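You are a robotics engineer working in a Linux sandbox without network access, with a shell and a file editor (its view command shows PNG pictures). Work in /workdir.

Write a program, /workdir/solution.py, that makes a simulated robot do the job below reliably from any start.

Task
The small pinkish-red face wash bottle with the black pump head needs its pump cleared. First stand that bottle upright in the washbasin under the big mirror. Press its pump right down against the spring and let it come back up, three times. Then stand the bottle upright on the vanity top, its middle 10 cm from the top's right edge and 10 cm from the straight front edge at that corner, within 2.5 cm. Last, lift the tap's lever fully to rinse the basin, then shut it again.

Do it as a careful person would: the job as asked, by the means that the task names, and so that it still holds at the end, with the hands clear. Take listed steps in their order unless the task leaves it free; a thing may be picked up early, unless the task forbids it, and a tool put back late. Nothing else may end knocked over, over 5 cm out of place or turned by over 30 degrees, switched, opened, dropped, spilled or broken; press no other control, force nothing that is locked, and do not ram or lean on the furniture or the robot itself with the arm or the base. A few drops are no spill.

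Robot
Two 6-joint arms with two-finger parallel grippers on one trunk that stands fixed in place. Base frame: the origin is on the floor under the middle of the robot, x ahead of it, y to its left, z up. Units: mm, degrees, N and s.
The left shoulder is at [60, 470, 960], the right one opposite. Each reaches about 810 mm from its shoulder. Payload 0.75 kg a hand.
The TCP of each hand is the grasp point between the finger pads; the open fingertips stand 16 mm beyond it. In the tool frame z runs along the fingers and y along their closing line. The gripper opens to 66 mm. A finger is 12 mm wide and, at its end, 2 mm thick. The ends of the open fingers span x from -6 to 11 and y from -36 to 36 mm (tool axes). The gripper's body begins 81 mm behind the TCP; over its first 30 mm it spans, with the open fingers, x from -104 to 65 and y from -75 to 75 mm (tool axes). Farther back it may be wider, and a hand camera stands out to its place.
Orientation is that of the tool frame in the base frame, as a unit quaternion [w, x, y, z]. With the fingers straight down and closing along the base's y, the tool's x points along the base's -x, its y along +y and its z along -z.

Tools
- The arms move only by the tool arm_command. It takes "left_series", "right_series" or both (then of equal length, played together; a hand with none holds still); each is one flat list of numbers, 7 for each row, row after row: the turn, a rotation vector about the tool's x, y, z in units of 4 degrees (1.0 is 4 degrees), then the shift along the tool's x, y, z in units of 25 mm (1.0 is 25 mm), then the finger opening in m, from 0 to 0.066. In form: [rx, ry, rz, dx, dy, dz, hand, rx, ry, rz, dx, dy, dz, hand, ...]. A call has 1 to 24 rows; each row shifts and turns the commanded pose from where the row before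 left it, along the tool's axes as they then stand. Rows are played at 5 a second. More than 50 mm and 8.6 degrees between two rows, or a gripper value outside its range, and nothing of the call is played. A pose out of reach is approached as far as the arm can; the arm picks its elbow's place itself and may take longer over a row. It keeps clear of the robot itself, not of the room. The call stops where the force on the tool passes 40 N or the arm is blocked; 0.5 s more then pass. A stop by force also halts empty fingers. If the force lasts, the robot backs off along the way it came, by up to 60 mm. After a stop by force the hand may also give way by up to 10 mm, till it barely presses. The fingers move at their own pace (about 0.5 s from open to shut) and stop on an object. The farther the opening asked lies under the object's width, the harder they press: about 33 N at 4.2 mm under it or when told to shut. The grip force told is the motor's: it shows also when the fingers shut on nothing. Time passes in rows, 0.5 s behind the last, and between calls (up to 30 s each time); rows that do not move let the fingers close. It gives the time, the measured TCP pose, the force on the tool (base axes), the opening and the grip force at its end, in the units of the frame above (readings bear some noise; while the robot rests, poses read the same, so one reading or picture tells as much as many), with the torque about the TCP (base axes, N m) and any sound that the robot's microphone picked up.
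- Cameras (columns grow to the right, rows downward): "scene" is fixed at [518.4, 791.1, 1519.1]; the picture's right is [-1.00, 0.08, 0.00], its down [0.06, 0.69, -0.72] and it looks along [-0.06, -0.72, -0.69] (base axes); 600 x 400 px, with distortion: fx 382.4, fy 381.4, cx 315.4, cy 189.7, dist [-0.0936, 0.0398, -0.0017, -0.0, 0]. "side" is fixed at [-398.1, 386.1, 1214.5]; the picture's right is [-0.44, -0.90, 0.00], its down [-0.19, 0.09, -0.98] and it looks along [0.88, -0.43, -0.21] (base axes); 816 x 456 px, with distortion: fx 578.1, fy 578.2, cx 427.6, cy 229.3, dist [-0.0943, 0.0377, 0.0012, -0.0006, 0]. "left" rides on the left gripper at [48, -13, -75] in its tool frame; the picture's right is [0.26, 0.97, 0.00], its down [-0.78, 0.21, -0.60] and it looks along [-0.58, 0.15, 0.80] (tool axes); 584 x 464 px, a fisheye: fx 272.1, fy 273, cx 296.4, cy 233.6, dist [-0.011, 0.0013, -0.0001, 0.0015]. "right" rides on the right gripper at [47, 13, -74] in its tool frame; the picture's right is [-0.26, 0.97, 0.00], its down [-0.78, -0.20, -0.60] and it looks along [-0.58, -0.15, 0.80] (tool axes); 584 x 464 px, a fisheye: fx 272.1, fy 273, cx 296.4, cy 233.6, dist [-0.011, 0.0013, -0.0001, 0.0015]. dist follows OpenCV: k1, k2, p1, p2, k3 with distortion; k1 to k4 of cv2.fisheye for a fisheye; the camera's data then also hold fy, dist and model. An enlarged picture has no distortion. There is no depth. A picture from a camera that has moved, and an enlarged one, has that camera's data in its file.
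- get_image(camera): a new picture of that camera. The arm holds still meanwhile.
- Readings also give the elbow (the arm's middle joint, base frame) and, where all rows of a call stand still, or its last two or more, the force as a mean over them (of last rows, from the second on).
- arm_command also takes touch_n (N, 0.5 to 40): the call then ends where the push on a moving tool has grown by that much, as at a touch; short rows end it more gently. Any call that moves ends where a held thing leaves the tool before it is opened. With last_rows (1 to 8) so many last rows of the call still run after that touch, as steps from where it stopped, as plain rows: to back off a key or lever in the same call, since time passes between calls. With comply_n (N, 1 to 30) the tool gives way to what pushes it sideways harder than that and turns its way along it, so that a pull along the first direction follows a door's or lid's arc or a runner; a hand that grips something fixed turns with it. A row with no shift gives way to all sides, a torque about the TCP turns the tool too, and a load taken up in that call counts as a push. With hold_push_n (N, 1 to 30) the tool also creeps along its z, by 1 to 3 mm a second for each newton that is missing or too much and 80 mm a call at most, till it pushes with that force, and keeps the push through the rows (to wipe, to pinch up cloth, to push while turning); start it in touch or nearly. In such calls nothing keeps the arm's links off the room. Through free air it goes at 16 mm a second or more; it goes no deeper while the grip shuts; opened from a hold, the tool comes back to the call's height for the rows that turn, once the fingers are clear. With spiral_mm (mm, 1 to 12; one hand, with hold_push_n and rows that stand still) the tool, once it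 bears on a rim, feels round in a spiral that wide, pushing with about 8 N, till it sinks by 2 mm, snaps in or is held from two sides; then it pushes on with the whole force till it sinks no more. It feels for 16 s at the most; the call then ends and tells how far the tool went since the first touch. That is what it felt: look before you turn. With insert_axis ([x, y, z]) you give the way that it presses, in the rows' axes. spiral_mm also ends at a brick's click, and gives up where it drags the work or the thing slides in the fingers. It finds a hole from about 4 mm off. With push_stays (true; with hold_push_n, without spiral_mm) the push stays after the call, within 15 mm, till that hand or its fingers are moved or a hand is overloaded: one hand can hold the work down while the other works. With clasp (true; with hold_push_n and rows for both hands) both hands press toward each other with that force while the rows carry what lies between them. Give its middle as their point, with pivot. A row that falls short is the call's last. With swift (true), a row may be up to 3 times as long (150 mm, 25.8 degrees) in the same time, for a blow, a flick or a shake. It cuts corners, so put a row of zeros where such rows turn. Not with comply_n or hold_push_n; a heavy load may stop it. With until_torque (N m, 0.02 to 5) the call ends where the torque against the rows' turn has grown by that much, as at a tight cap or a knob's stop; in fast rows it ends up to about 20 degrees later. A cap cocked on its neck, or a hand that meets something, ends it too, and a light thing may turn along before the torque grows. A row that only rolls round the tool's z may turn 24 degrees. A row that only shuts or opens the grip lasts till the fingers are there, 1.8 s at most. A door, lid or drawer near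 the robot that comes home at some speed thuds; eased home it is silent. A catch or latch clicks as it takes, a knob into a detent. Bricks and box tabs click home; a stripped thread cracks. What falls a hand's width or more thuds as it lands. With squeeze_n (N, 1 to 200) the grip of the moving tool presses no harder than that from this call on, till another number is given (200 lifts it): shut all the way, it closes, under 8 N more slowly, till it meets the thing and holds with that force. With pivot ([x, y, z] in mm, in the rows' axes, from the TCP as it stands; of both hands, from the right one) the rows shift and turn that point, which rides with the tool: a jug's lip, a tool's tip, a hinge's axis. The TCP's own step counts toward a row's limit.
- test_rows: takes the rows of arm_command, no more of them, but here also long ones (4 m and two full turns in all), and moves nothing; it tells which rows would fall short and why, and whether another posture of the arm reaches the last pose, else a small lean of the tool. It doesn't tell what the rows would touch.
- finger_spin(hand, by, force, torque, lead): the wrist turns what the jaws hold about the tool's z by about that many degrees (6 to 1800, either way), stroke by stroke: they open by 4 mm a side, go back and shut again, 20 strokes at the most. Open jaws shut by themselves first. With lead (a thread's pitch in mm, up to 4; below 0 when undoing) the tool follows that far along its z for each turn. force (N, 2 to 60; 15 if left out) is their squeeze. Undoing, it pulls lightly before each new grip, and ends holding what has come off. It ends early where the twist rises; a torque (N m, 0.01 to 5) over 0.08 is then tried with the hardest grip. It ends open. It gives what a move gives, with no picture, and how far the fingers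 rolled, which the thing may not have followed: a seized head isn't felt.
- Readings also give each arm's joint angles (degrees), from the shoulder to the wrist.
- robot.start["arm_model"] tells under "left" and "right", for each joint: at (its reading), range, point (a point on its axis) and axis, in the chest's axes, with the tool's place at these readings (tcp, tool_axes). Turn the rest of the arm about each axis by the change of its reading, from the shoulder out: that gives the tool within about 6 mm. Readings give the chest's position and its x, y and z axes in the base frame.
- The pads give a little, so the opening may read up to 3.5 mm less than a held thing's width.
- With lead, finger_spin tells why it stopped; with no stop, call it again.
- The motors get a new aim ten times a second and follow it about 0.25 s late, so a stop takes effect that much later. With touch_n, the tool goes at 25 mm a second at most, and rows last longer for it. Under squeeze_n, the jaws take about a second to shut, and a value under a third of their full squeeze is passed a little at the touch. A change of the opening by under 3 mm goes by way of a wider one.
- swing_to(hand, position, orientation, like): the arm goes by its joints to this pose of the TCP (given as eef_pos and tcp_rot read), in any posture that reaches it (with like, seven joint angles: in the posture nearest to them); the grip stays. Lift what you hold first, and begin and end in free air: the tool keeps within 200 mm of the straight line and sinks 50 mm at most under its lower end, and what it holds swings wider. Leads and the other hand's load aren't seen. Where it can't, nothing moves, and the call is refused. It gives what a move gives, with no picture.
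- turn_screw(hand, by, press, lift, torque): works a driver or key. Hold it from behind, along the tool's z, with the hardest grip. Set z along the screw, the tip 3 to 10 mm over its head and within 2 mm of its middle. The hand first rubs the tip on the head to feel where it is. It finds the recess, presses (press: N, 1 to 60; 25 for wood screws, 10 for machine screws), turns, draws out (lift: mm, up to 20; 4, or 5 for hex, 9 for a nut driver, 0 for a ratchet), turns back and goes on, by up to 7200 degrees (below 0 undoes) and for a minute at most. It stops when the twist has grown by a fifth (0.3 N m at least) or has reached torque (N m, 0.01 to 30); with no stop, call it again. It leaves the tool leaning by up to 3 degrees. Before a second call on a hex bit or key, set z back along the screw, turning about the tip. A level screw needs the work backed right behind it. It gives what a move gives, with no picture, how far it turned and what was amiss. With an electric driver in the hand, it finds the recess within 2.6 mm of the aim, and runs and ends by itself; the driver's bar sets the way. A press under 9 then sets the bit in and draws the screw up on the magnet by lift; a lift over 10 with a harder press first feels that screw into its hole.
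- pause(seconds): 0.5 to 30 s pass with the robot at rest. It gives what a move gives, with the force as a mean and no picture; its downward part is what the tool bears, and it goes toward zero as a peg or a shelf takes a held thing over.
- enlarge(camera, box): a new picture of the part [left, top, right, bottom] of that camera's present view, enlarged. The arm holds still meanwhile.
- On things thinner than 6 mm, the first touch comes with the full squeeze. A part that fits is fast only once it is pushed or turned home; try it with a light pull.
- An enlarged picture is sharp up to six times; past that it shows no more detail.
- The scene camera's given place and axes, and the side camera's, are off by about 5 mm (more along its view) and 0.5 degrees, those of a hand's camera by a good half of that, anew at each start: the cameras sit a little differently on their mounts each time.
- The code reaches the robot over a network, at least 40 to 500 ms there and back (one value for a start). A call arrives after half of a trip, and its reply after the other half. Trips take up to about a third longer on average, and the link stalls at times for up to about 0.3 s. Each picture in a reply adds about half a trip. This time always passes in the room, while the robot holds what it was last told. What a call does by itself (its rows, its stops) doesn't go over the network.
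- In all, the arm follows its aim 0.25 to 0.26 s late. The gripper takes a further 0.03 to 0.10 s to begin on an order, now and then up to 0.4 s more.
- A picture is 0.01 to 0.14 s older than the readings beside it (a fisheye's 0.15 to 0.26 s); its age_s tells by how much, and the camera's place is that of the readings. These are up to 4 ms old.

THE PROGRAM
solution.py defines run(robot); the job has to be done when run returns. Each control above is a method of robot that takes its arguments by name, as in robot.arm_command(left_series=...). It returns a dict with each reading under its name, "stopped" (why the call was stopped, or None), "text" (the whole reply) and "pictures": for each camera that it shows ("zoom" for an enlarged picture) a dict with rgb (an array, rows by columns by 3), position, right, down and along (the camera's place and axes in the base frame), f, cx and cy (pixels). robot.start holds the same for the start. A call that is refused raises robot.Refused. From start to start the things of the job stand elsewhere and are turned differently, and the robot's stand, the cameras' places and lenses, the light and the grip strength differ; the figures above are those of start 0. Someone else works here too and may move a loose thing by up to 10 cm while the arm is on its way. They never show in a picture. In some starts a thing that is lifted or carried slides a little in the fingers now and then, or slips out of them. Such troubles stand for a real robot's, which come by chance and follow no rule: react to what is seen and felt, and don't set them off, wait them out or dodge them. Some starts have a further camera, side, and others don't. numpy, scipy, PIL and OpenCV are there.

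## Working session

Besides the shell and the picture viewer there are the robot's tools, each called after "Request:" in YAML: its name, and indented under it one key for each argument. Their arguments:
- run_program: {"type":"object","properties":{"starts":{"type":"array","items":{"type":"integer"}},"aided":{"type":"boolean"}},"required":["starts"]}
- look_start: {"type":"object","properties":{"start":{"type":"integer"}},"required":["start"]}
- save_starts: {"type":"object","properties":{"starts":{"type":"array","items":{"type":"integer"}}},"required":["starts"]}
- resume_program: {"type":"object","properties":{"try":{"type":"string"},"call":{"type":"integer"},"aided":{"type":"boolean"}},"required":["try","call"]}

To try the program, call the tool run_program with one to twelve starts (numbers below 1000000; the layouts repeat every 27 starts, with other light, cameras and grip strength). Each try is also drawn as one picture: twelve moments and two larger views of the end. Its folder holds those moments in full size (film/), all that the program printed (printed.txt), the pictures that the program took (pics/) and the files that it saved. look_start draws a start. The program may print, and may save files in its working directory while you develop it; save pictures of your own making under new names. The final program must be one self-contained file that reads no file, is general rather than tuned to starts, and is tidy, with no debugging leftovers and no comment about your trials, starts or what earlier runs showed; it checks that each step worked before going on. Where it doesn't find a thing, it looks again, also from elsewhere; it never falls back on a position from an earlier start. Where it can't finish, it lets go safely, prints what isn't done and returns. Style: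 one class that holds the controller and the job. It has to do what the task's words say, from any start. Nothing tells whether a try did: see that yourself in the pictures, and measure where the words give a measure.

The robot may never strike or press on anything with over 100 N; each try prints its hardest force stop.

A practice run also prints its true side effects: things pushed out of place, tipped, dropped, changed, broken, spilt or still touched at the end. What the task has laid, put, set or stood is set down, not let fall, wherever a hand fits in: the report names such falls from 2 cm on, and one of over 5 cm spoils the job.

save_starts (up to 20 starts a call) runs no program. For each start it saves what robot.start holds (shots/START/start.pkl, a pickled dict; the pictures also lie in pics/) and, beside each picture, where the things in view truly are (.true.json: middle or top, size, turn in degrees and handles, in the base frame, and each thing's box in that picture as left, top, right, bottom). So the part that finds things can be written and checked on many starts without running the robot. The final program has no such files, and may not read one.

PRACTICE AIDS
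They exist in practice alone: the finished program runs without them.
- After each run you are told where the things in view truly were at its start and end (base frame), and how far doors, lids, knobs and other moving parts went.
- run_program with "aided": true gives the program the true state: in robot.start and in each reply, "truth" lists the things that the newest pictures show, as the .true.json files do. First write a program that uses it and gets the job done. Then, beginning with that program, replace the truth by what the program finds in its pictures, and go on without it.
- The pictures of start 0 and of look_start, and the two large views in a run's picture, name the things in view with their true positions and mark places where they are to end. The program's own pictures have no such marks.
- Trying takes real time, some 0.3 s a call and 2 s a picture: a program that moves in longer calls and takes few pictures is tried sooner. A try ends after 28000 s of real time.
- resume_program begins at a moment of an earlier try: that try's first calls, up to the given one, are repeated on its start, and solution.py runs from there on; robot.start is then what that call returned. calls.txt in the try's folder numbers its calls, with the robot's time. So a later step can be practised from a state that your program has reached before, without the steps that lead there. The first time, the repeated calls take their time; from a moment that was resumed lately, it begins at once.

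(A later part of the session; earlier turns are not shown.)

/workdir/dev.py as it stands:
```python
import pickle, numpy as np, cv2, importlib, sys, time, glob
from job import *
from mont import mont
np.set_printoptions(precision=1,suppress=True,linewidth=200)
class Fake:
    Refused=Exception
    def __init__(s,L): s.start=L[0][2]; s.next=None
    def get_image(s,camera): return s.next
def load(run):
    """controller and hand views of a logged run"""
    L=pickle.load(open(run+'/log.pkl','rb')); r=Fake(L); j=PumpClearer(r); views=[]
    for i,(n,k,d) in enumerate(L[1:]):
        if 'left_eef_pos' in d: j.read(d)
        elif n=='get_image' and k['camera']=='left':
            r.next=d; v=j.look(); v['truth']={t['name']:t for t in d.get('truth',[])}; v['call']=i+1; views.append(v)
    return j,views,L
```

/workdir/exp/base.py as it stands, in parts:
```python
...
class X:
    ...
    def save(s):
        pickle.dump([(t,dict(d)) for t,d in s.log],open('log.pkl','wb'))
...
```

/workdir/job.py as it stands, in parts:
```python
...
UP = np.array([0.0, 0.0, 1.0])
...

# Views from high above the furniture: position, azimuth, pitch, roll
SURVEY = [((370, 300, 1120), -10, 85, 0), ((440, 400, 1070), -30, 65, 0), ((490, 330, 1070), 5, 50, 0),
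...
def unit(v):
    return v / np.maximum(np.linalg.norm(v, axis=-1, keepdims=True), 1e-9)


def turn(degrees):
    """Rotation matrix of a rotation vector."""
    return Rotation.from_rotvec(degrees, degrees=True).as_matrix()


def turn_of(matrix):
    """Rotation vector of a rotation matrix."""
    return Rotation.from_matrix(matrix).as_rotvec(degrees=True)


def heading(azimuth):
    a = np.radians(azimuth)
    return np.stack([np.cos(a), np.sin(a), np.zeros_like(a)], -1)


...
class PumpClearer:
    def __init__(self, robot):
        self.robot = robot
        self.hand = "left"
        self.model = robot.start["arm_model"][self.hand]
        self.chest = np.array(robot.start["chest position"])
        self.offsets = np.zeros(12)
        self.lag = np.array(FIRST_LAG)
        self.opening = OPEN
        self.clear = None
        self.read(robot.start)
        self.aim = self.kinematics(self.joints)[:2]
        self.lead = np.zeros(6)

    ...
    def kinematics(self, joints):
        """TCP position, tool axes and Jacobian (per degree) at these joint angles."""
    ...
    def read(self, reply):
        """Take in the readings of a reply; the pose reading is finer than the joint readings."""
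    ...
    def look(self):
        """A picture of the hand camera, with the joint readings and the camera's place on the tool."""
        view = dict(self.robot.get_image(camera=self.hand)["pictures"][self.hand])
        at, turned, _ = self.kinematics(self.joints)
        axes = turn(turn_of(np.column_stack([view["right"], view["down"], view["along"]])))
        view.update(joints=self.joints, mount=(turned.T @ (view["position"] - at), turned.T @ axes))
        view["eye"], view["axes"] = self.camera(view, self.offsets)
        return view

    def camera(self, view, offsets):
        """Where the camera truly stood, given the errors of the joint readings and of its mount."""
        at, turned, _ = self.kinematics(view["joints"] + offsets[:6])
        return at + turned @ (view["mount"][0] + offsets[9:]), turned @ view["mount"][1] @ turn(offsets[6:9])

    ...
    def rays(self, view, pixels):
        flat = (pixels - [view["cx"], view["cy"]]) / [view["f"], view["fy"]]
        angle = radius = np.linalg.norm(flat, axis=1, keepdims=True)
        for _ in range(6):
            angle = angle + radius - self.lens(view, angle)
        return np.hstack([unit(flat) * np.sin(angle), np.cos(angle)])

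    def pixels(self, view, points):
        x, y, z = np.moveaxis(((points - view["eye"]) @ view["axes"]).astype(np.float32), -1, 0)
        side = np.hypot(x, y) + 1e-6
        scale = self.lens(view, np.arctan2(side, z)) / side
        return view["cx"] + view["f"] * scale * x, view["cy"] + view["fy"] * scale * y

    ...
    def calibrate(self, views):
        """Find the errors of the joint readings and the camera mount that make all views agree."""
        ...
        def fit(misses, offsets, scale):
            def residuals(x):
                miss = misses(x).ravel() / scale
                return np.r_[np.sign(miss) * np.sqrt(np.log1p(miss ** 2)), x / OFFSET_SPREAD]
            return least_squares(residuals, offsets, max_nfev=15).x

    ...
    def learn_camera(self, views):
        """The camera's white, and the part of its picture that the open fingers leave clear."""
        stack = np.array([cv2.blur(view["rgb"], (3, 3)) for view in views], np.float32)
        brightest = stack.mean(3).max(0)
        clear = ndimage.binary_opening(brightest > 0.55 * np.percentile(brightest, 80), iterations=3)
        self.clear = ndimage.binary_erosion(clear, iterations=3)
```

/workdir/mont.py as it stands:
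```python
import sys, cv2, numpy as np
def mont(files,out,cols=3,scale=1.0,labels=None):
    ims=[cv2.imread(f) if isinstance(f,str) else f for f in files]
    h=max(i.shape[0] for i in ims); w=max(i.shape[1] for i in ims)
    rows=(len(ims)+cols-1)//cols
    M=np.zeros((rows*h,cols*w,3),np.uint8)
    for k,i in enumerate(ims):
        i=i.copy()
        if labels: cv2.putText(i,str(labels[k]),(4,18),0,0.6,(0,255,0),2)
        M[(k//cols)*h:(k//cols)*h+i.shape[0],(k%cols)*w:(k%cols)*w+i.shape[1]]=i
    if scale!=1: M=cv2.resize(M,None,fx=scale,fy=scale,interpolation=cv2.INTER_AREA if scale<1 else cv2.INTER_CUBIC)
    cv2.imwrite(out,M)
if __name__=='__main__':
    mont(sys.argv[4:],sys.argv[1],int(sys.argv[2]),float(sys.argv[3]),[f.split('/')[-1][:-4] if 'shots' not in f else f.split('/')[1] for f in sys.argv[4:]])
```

View /workdir/v/a.png

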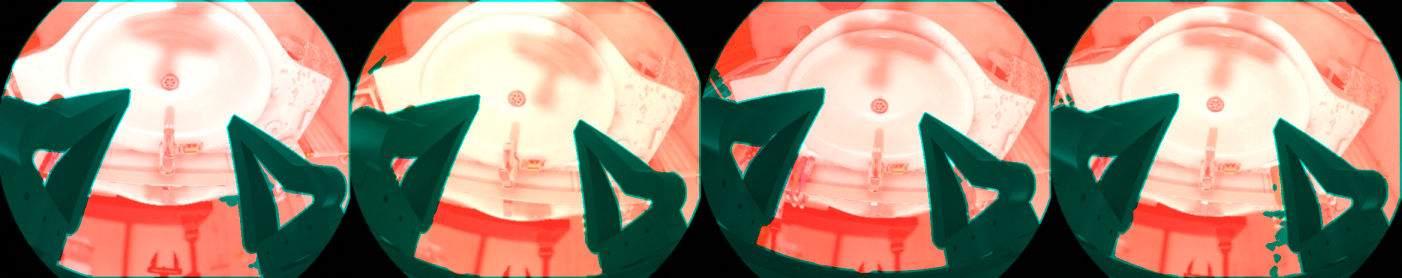

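```bash
cd /workdir; cat > t3.py <<'E'
from dev import *
np.set_printoptions(precision=1)
def tips(gray):
    out=[];crops=[]
    for (u,v),d in (((208,148),(.6,-.8)),((385,192),(-.15,-1))):
        c=gray[v-25:v+35,u-30:u+30].astype(np.float32); c=cv2.resize(c,None,fx=4,fy=4,interpolation=cv2.INTER_CUBIC)
        lo,hi=np.percentile(c,[8,75]); m=c<(lo+hi)/2
        n,lab,st,_=cv2.connectedComponentsWithStats(m.astype(np.uint8)); k=1+st[1:,4].argmax(); y,x=np.nonzero(lab==k); i=(x*d[0]+y*d[1]); w=i>i.max()-2
        out+=[(x[w].mean()-1.5)/4+u-30,(y[w].mean()-1.5)/4+v-25]; c=cv2.cvtColor(c.clip(0,255).astype(np.uint8),8); cv2.circle(c,(int(x[w].mean()),int(y[w].mean())),2,(0,0,255),-1); crops.append(c)
    return np.array(out),crops
T=[];M=[]
for s in range(40):
    d=pickle.load(open(f'shots/{s}/start.pkl','rb')); r=Fake([(0,0,d)]); j=PumpClearer(r); r.next=d; v=j.look()
    T.append(tips(v['rgb'].mean(2))[0]); M.append(np.r_[v['mount'][0],turn_of(v['mount'][1])])
T=np.array(T);M=np.array(M); print('tips',np.median(T,0),T.std(0),'mount',M.mean(0),M.std(0))
ims=[]
for run in sys.argv[1:]:
    j,views,L=load(run); j.learn_camera(views[:12]); j.calibrate(views)
    t,c=tips(np.array([v['rgb'].mean(2) for v in views[:12]]).max(0)); ims+=c
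    v=views[0]; at,R,_=j.kinematics(v['joints']+j.offsets[:6]); ray=j.rays(v,t.reshape(2,2))@v['axes'].T@R; e=R.T@(v['eye']-at)
    print(run,t,j.offsets[9:],'at z=16:',e+ray[0]*(16-e[2])/ray[0,2],e+ray[1]*(16-e[2])/ray[1,2])
mont(ims,'v/a.png',8,0.7)
E
python3 t3.py runs/006_start*
```

```text
tips [212.2 157.  381.6 199.8] [ 8.5 11.2  5.4  4.7] mount [ 48.2 -12.7 -74.1 -31.1 -24.   72.4] [0.4 0.3 0.2 0.1 0.1 0.1]
runs/006_start1 [215.4 149.5 389.6 192.3] [-3.5 -0.3  0.7] at z=16: [  8.6 -32.6  16. ] [ 8.6 34.1 16. ]
runs/006_start3 [213.9 158.9 382.8 200.3] [ 1.6  0.9 -0.8] at z=16: [  8.3 -33.   16. ] [ 8.1 33.8 16. ]
runs/006_start5 [204.3 148.2 373.8 188.6] [-2.2  5.4 -3.5] at z=16: [  8.6 -32.2  16. ] [ 8.4 34.5 16. ]
runs/006_start9 [210.8 157.1 381.1 198.1] [-0.   1.8 -2.1] at z=16: [  7.1 -32.2  16. ] [ 7.1 35.5 16. ]
```

View /workdir/v/a.png

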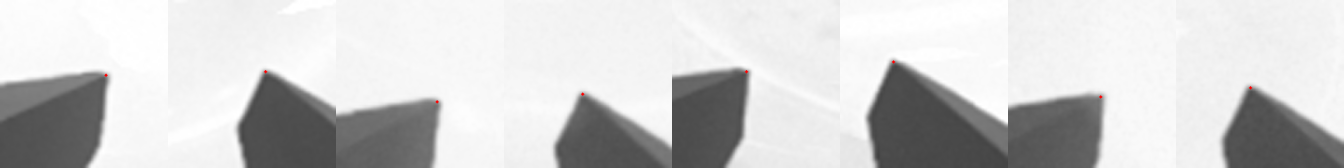

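```bash
cd /workdir; python3 - <<'E'
s=open('job.py').read()
s=s.replace('''# Views from high''','''# Bottle: rows of height, radius and slope of its outline
BODY = np.array([[h, 24.8, 0] for h in range(8, 92, 7)] + [[99, 23.6, -0.25], [106, 21.2, -0.45], [113, 17.5, -0.65]])
BLACK = np.array([[124, 13.3, 0], [128, 13.3, 0], [132, 13.3, 0], [160, 12, 0], [163, 12, 0]])
RADIUS, COLLAR, HEIGHT, STROKE = 25.0, 120.0, 168.0, 13.0

DRAIN_RADIUS = 28.0

# Views from high''')
s=s.replace('''        view["eye"], view["axes"] = self.camera(view, self.offsets)
        return view
''','''        view["eye"], view["axes"] = self.camera(view, self.offsets)
        red, green, blue = np.moveaxis(cv2.GaussianBlur(view["rgb"].astype(np.float32), (0, 0), 0.7), 2, 0)
        view["grey"] = (red + green + blue) / 3
        view["red"] = np.clip((red - green - 0.6 * np.abs(green - blue)) / (red + green + 30), 0, 0.22) / 0.22
        return view
''')
s=s.replace("        self.clear = None\n","        self.clear = None\n        self.random = np.random.default_rng(0)\n")
s+='''
    # ------------------------------------------------------------------ fitting shapes to pictures

    def sample(self, view, kind, points):
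        """The picture's value at these points; NaN where the camera can't see them."""
        column, row = self.pixels(view, points)
        return ndimage.map_coordinates(np.where(self.clear, view[kind], np.nan), [row, column], order=1, cval=np.nan)

    def brighter(self, view, light, dark, full):
        """How much brighter the first points are than the second, from -1 to 1."""
        light, dark = self.sample(view, "grey", light), self.sample(view, "grey", dark)
        return np.clip((light - dark) / (np.maximum(light, dark) + 10) / full, -1, 1)

    @staticmethod
    def seen_mean(values, doubt):
        """Mean of what was seen, drawn toward zero when that is little."""
        return np.nansum(values, -1) / (np.isfinite(values).sum(-1) + doubt)

    @staticmethod
    def peaks(score, ranges, count=1, apart=40.0):
        """The best separate points of a grid."""
        grid = np.stack(np.meshgrid(*ranges, indexing="ij"), -1).reshape(-1, len(ranges))
        values = np.concatenate([score(grid[i:i + 4000]) for i in range(0, len(grid), 4000)])
        found = []
        for _ in range(count):
            found.append(grid[values.argmax()])
            values[np.linalg.norm(grid - found[-1], axis=1) < apart] = -np.inf
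        return found

    def climb(self, score, start, spread, rounds=8):
        """The best point near start and its score, by a cloud of guesses that narrows on it."""
        best, cover = np.asarray(start, float), np.diag(np.square(spread))
        for _ in range(rounds):
            cloud = np.vstack([best, self.random.multivariate_normal(best, cover, 60 * len(best))])
            values = score(cloud)
            elite = cloud[np.argsort(-values)[:len(cloud) // 7]]
            best, cover = elite[0], 0.25 * cover + 0.75 * np.cov(elite.T)
        return best, values.max()

    def find_drain(self, views):
        """The middle of the drain: a dark disc in the white bowl."""
        ring = heading(np.arange(0, 360, 30.0))

        def blob(places):
            values = []
            for view in views:
                inner = self.sample(view, "grey", places[:, None] + ring * 15).mean(1)
                outer = np.sort(self.sample(view, "grey", places[:, None] + ring * 42), 1)
                values.append(np.clip((outer[:, 1] - inner) / (outer[:, -1] + 10) / 0.2, -1, 1))
            return self.seen_mean(np.transpose(values), 2)

        def rim(places, margin):
            return self.seen_mean(np.hstack([
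                self.brighter(view, places[:, None] + ring * (DRAIN_RADIUS + margin),
                              places[:, None] + ring * (DRAIN_RADIUS - margin), 0.25) for view in views]), 12)

        place = self.peaks(blob, [np.arange(350, 700, 10.0), np.arange(50, 600, 10.0), np.arange(650, 800, 15.0)])[0]
        place, _ = self.climb(lambda p: rim(p, 6), place, [5, 5, 8])
        place, value = self.climb(lambda p: rim(p, 2.5), place, [2, 2, 3])
        return place, value

    def find_corner(self, views, drain):
        """The top's front right corner and the azimuth of its right edge, which runs to the wall."""
        along_right, along_front = np.arange(12, 200, 17.0)[:, None], np.arange(12, 125, 10.0)[:, None]

        def edges(guesses, margin):
            corner, back, left = guesses[:, None, :3], heading(guesses[:, 3:]), heading(guesses[:, 3:] + 90)
            right, front = [], []
            for view in views:
                for values, line, inward in ((right, corner + back * along_right, left),
                                             (front, corner + left * along_front, back)):
                    step = self.brighter(view, line + inward * margin, line - inward * margin, 0.3)
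                    values.append(np.where(((view["eye"] - corner) * inward).sum(-1) > -50, step, np.nan))
            return np.minimum(self.seen_mean(np.hstack(right), 6), self.seen_mean(np.hstack(front), 6)), \\
                self.seen_mean(np.hstack(right + front), 6)

        ranges = [np.arange(-280, 0, 12.0) + drain[0], np.arange(-700, -300, 12.0) + drain[1],
                  np.arange(60, 170, 15.0) + drain[2], [0.0]]
        guess = self.peaks(lambda g: sum(edges(g, 12)), ranges)[0]
        guess, _ = self.climb(lambda g: sum(edges(g, 6)), guess, [6, 6, 8, 2])
        guess, _ = self.climb(lambda g: sum(edges(g, 2.5)), guess, [3, 3, 4, 1])
        return guess[:3], guess[3], edges(guess[None], 4)[0][0]

    def bottle_match(self, view, feet, axes, margin):
        """How well bottles with these feet and axes fit the picture, from -1 to 1."""
        feet, axes = feet[:, None], axes[:, None]
        to_eye = view["eye"] - feet
        level = (to_eye * axes).sum(-1, keepdims=True)
        away = np.linalg.norm(to_eye - level * axes, axis=-1, keepdims=True) + 1e-6
        near = unit(to_eye - level * axes)
        aside = np.cross(axes, near)

        def flanks(profile):
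            height, radius, slope = np.tile(profile, (2, 1)).T[..., None]
            cosine = np.clip((radius + slope * (level - height)) / away, -1, 1)
            out = near * cosine + aside * np.sqrt(1 - cosine ** 2) * np.repeat([1, -1], len(profile))[:, None]
            return feet + axes * height + out * radius, unit(out - slope * axes)

        def rim(height, radius, end):
            angle = np.radians([-60, -35, -12, 12, 35, 60])[:, None]
            side = np.where((level - height) * end < 0, 1, -1)
            out = side * near * np.cos(angle) + aside * np.sin(angle)
            points = feet + axes * height + out * radius
            normal = unit(np.cross(np.cross(axes, out), view["eye"] - points))
            return points, normal * np.sign((normal * (out + end * axes)).sum(-1, keepdims=True))

        def redder(points, normal):
            inner, outer = (self.sample(view, "red", points + normal * d) for d in (-margin, margin))
            return np.clip((inner - outer) / 0.6, -1, 1)

        def darker(points, normal):
            return self.brighter(view, points + normal * margin, points - normal * margin, 0.35)

        core = feet + axes * BODY[::2, :1]
        neck = feet + axes * (COLLAR + np.zeros((3, 1))) + 13.3 * unit(near + aside * [[-0.6], [0], [0.6]])
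        black = self.sample(view, "grey", feet + axes * [[126], [130], [160], [163]])
        return self.seen_mean(np.hstack([
            redder(*flanks(BODY)), redder(*rim(1.0, 23.5, -1)), redder(neck, axes),
            darker(*flanks(BLACK)), darker(*rim(HEIGHT - 1.5, 11.0, 1)),
            2 * self.sample(view, "red", core) - 1, np.clip((130 - black) / 40, -1, 1)]), 8)

    def fit_bottle(self, views, foot, axis=UP, spread=(4, 4, 3, 0.01, 0.01)):
        """The bottle's foot and axis near a guess, and how well they match."""
        across = np.linalg.svd(axis[None])[2][1:]

        def poses(guesses):
            axes = unit(axis + np.radians(guesses[:, 3:]) @ across)
            return guesses[:, :3] - axes * HEIGHT / 2, axes

        guess = np.r_[foot + axis * HEIGHT / 2, 0, 0]
        for margin, part in ((4.0, 1.0), (1.5, 0.4)):
            guess, value = self.climb(lambda g: np.mean([self.bottle_match(v, *poses(g), margin) for v in views], 0),
                                      guess, np.multiply(spread, part))
        feet, axes = poses(guess[None])
        return feet[0], axes[0], value

    def find_standing(self, views, middle, span):
        """The bottle standing on the level of middle, within span of it."""
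        def match(feet):
            return np.mean([self.bottle_match(v, feet, np.tile(UP, (len(feet), 1)), 6.0) for v in views], 0)

        ranges = [middle[0] + np.arange(-span, span, 7.0), middle[1] + np.arange(-span, span, 7.0), middle[2:]]
        return max((self.fit_bottle(views, foot) for foot in self.peaks(match, ranges, 3)), key=lambda fit: fit[2])
'''
open('job.py','w').write(s)
E
cat >> dev.py <<'E'
def draw_bottle(j,v,im,foot,axis,sc=1,col=(0,255,0)):
    e=np.linalg.svd(axis[None])[2][1:]; a=np.radians(np.arange(0,360,8))[:,None]; c=np.cos(a)*e[0]+np.sin(a)*e[1]
    for h,r in [(1,23.5),(50,24.8),(92,24.8),(106,21.2),(120,13.3),(135,13.3),(166.5,11)]:
        for u,w in zip(*j.pixels(v,foot+axis*h+c*r)): cv2.circle(im,(int((u+.5)*sc),int((w+.5)*sc)),0,col,-1)
def crop(j,v,P,h,sc,draw=None):
    im=cv2.resize(v['rgb'][:,:,::-1],None,fx=sc,fy=sc,interpolation=cv2.INTER_CUBIC)
    if draw: draw(im)
    u,w=j.pixels(v,np.array(P,float)); return cv2.getRectSubPix(im,(int(h[0]*sc),int(h[1]*sc)),(float(u*sc),float(w*sc)))
def calibrated(run,n=12):
    import os
    j,views,L=load(run); j.learn_camera(views[:n]); f=run+'/off.npy'
    if not os.path.exists(f): j.calibrate(views[:n]); np.save(f,j.offsets)
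    j.offsets=np.load(f)
    for v in views: v['eye'],v['axes']=j.camera(v,j.offsets)
    return j,views,L
def totrue(P,yaw): return turn([0,0,yaw])@(P-np.array([60,470,0]))+[60,470,0]
E
cat > t4.py <<'E'
from dev import *
ims=[];lv=[]
for run in sys.argv[1:]:
    j,views,L=calibrated(run); T={t['name']:t for t in L[0][2]['truth']}; o=np.array(T['washbasin']['top'])-[488,345,722]; B=np.array(T['face wash bottle']['centre'])*[1,1,0]+[0,0,830]
    t=time.time(); d,dv=j.find_drain(views[:12]); t1=time.time(); c,yaw,cv=j.find_corner(views[:12],d); t2=time.time()
    a=np.degrees(np.arctan2(345+o[1]-470,535+o[0]-60)-np.arctan2(d[1]-470,d[0]-60))
    print(run,'rot',a.round(2),'drain',totrue(d,a)-o,dv.round(2),'corner',totrue(c,a)-o,(yaw+a).round(2),cv.round(2),round(t1-t,1),round(t2-t1,1))
    for i in (5,6,8,11,12,13):
        t=time.time(); f,ax,val=j.find_standing([views[i]],c+[150,200,0],250); print('   ',i,totrue(f,a)-B,val.round(2),round(time.time()-t,1),end='')
        if i in(6,13): ims.append(crop(j,views[i],f+UP*84,(130,230),2,lambda im:draw_bottle(j,views[i],im,f,ax,2)))
    print()
    for i in (15,16,17,18):
        v=views[i]
        def dr(im):
            for P in ([606,336,961],[606,360,961],[680,336,944],[680,360,944]):
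                u,w=j.pixels(v,totrue(o+P,-a)); cv2.circle(im,(int((u+.5)*3),int((w+.5)*3)),2,(0,200,0),-1)
        lv.append(crop(j,v,totrue(o+[630,348,950],-a),(120,110),3,dr))
mont(ims,'v/a.png',8,0.9); mont(lv[:12],'v/b.png',4)
E
python3 t4.py runs/006_start*
```

```text
runs/006_start1 rot -2.13 drain [543.6 341.8 727.7] 0.69 corner [ 375.1 -160.9  834.5] -0.86 0.83 0.7 1.1
    5 [ 3.2 -9.7  2.5] 0.47 0.7    6 [ 3.2 -6.5  3.8] 0.53 0.8    8 [ 7.7 -8.7  0.6] 0.51 0.8    11 [ 5.1 -9.5  0.7] 0.48 0.6    12 [ 4.4 -7.1  3.5] 0.58 0.6    13 [ 1.1 -4.2  7.3] 0.73 0.6
runs/006_start3 rot 1.02 drain [538.2 343.5 723.6] 0.62 corner [ 376.2 -160.8  828.2] -0.23 0.67 0.8 1.0
    5 [  5.2 -11.4  -6.1] 0.46 0.5    6 [ 0.4 -1.7  4. ] 0.47 0.6    8 [ 6.2 -8.2 -4.9] 0.42 0.7    11 [ 3.5 -7.3 -4.4] 0.42 0.7    12 [ 3.4 -5.1 -2.6] 0.67 0.7    13 [ 1.1 -1.5 -0.1] 0.75 0.7
runs/006_start5 rot 0.45 drain [540.5 343.2 720.7] 0.77 corner [ 376.8 -162.8  824.5] 0.17 0.83 0.8 1.1
    5 [  7.6 -10.4  -8.9] 0.37 0.7    6 [ 7.3 -5.9 -5.7] 0.44 0.7    8 [180.5   9.7 -17.4] 0.38 0.7    11 [ 8.9 -7.7 -7.5] 0.44 0.7    12 [ 6.9 -5.5 -4.9] 0.58 0.7    13 [ 5.2 -3.6 -3.1] 0.66 0.7
runs/006_start9 rot -0.76 drain [532.2 345.9 723.4] 0.71 corner [ 367.7 -159.7  828.3] 0.06 0.78 0.7 1.1
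    5 [ 1.1 -6.9 -5.9] 0.46 0.7    6 [-0.4 -2.6 -2.7] 0.5 0.7    8 [ 3.4 -4.4 -5.9] 0.47 0.7    11 [ 1.3 -4.8 -4.1] 0.5 0.6    12 [ 0.4 -3.2 -1.4] 0.63 0.5    13 [-2.9  0.7  0.9] 0.74 0.7
```

View /workdir/v/a.png

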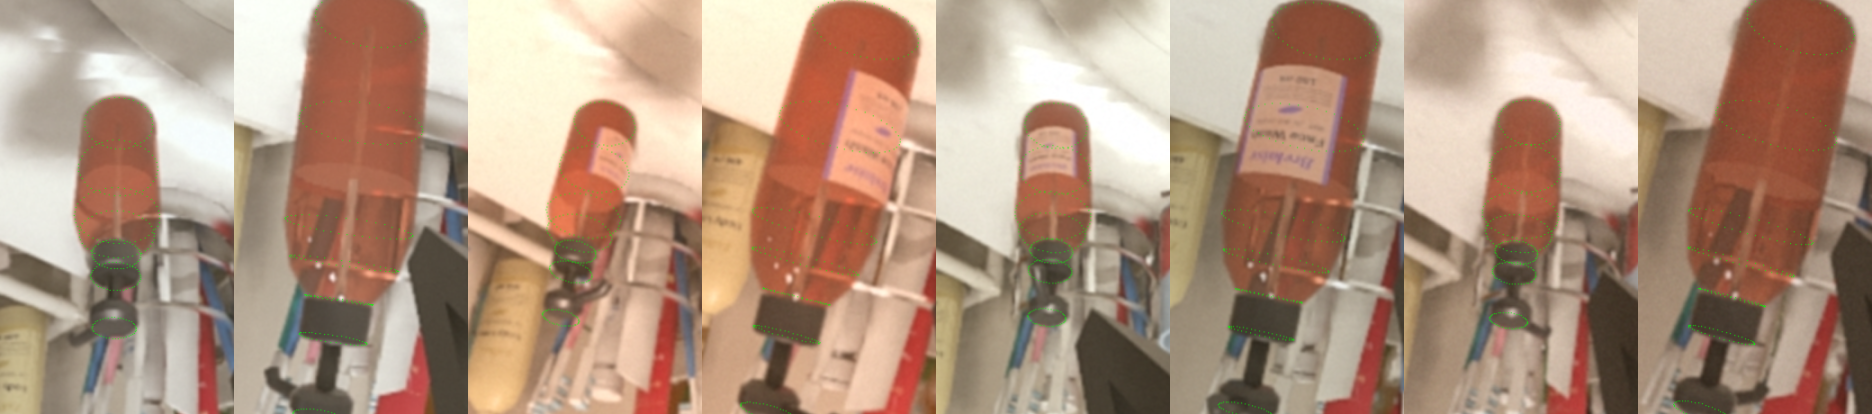

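View /workdir/v/b.png

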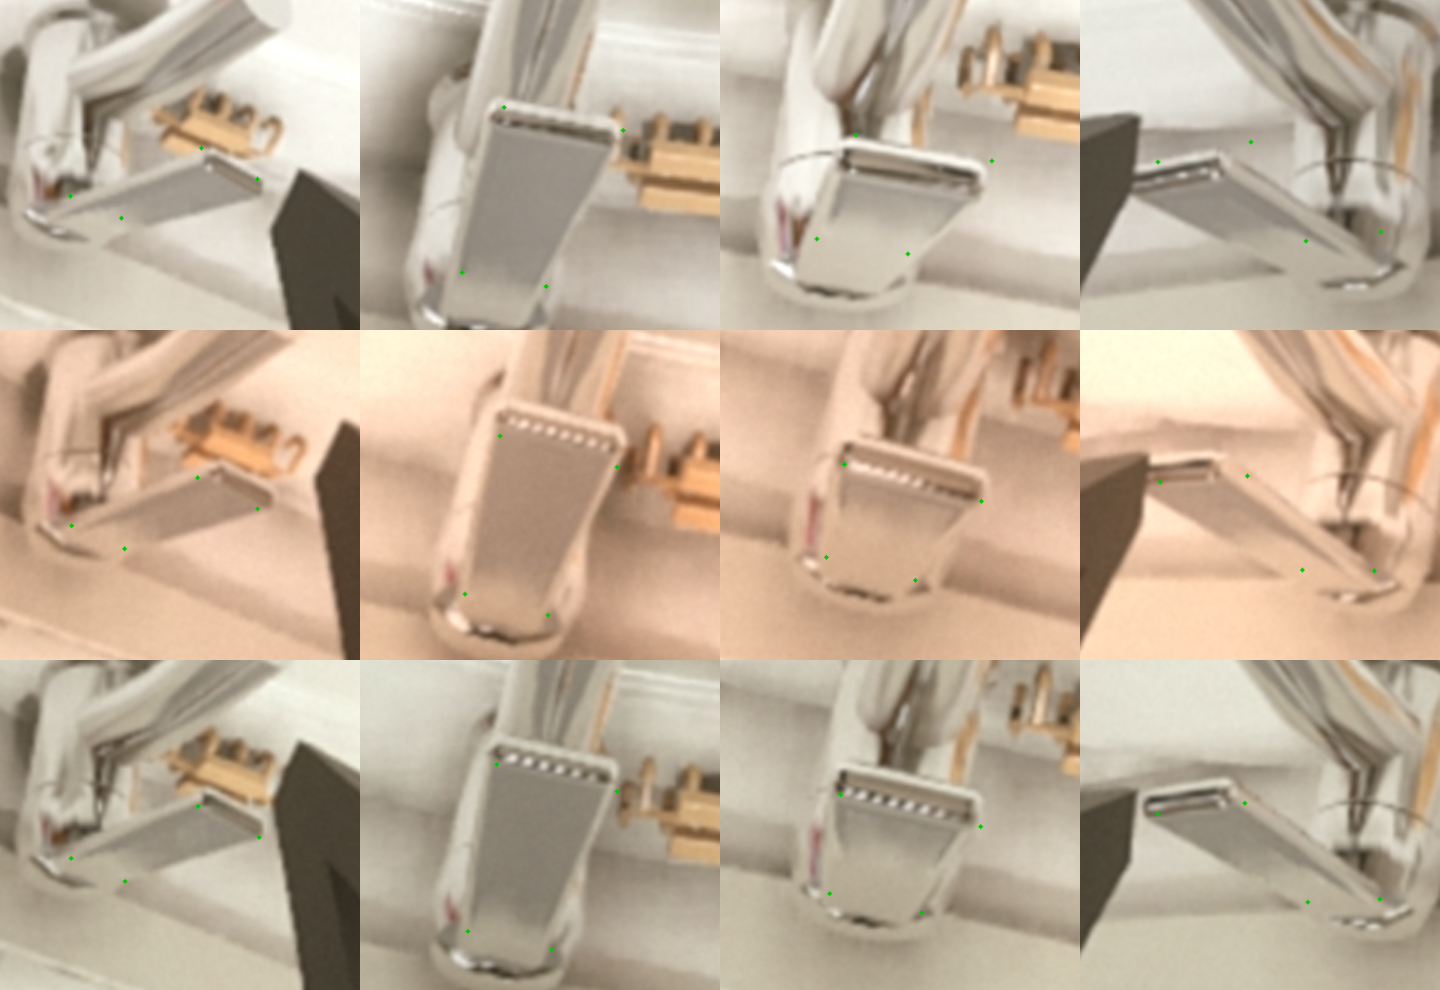

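```bash
cd /workdir
cat > t5.py <<'E'
from dev import *
ims=[]
for run in sys.argv[1:]:
    j,views,L=calibrated(run); T={t['name']:t for t in L[0][2]['truth']}; B=np.array(T['face wash bottle']['centre'])*[1,1,0]+[0,0,830]
    j.calibrate(views)
    f,ax,val=j.find_standing([views[13]],B,60); f1=f
    f,ax,val=j.fit_bottle([views[i] for i in (5,6,7,8,9,10,11,12,13,13,13)],f,spread=(3,3,3,.01,.01)); print(f-B,f1-f,val)
    v=views[13]; d=f-v['eye']; print(v['eye']-f); d[2]=0; d=unit(d); u=np.array([d[1],-d[0],0]); s=5
    a,b=np.meshgrid(np.arange(-35*s,35*s)/s,180-np.arange(200*s)/s)
    x,y=j.pixels(v,f+a[...,None]*u+b[...,None]*UP); im=cv2.remap(v['rgb'][:,:,::-1],x.astype(np.float32),y.astype(np.float32),cv2.INTER_CUBIC)
    for i in range(0,200,10): im[i*s,::5]=(0,200,0); cv2.putText(im,str(180-i),(0,i*s-2),0,.4,(255,0,0),1)
    for i in range(5,70,10): im[::5,i*s]=(0,200,0)
    ims.append(im)
mont(ims,'v/a.png',4)
E
python3 t5.py runs/006_start*
```

```text
[20.6 14.1  6.1] [-0.8  0.8  1.4] 0.5512257500742053
[-134.9  133.5  116.5]
[ -9.1 -11.    0.4] [-0.8  1.8  0. ] 0.538646601577935
[-105.2  159.9  120.7]
[ 0.5 -7.6 -3.2] [ 0.1 -0.4  0.6] 0.48869843400719565
[-121.3  149.8  122.9]
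[ 5.3  7.8 -0.6] [-0.9  1.   0.9] 0.5558074740368534
[-135.4  133.9  116.1]
```

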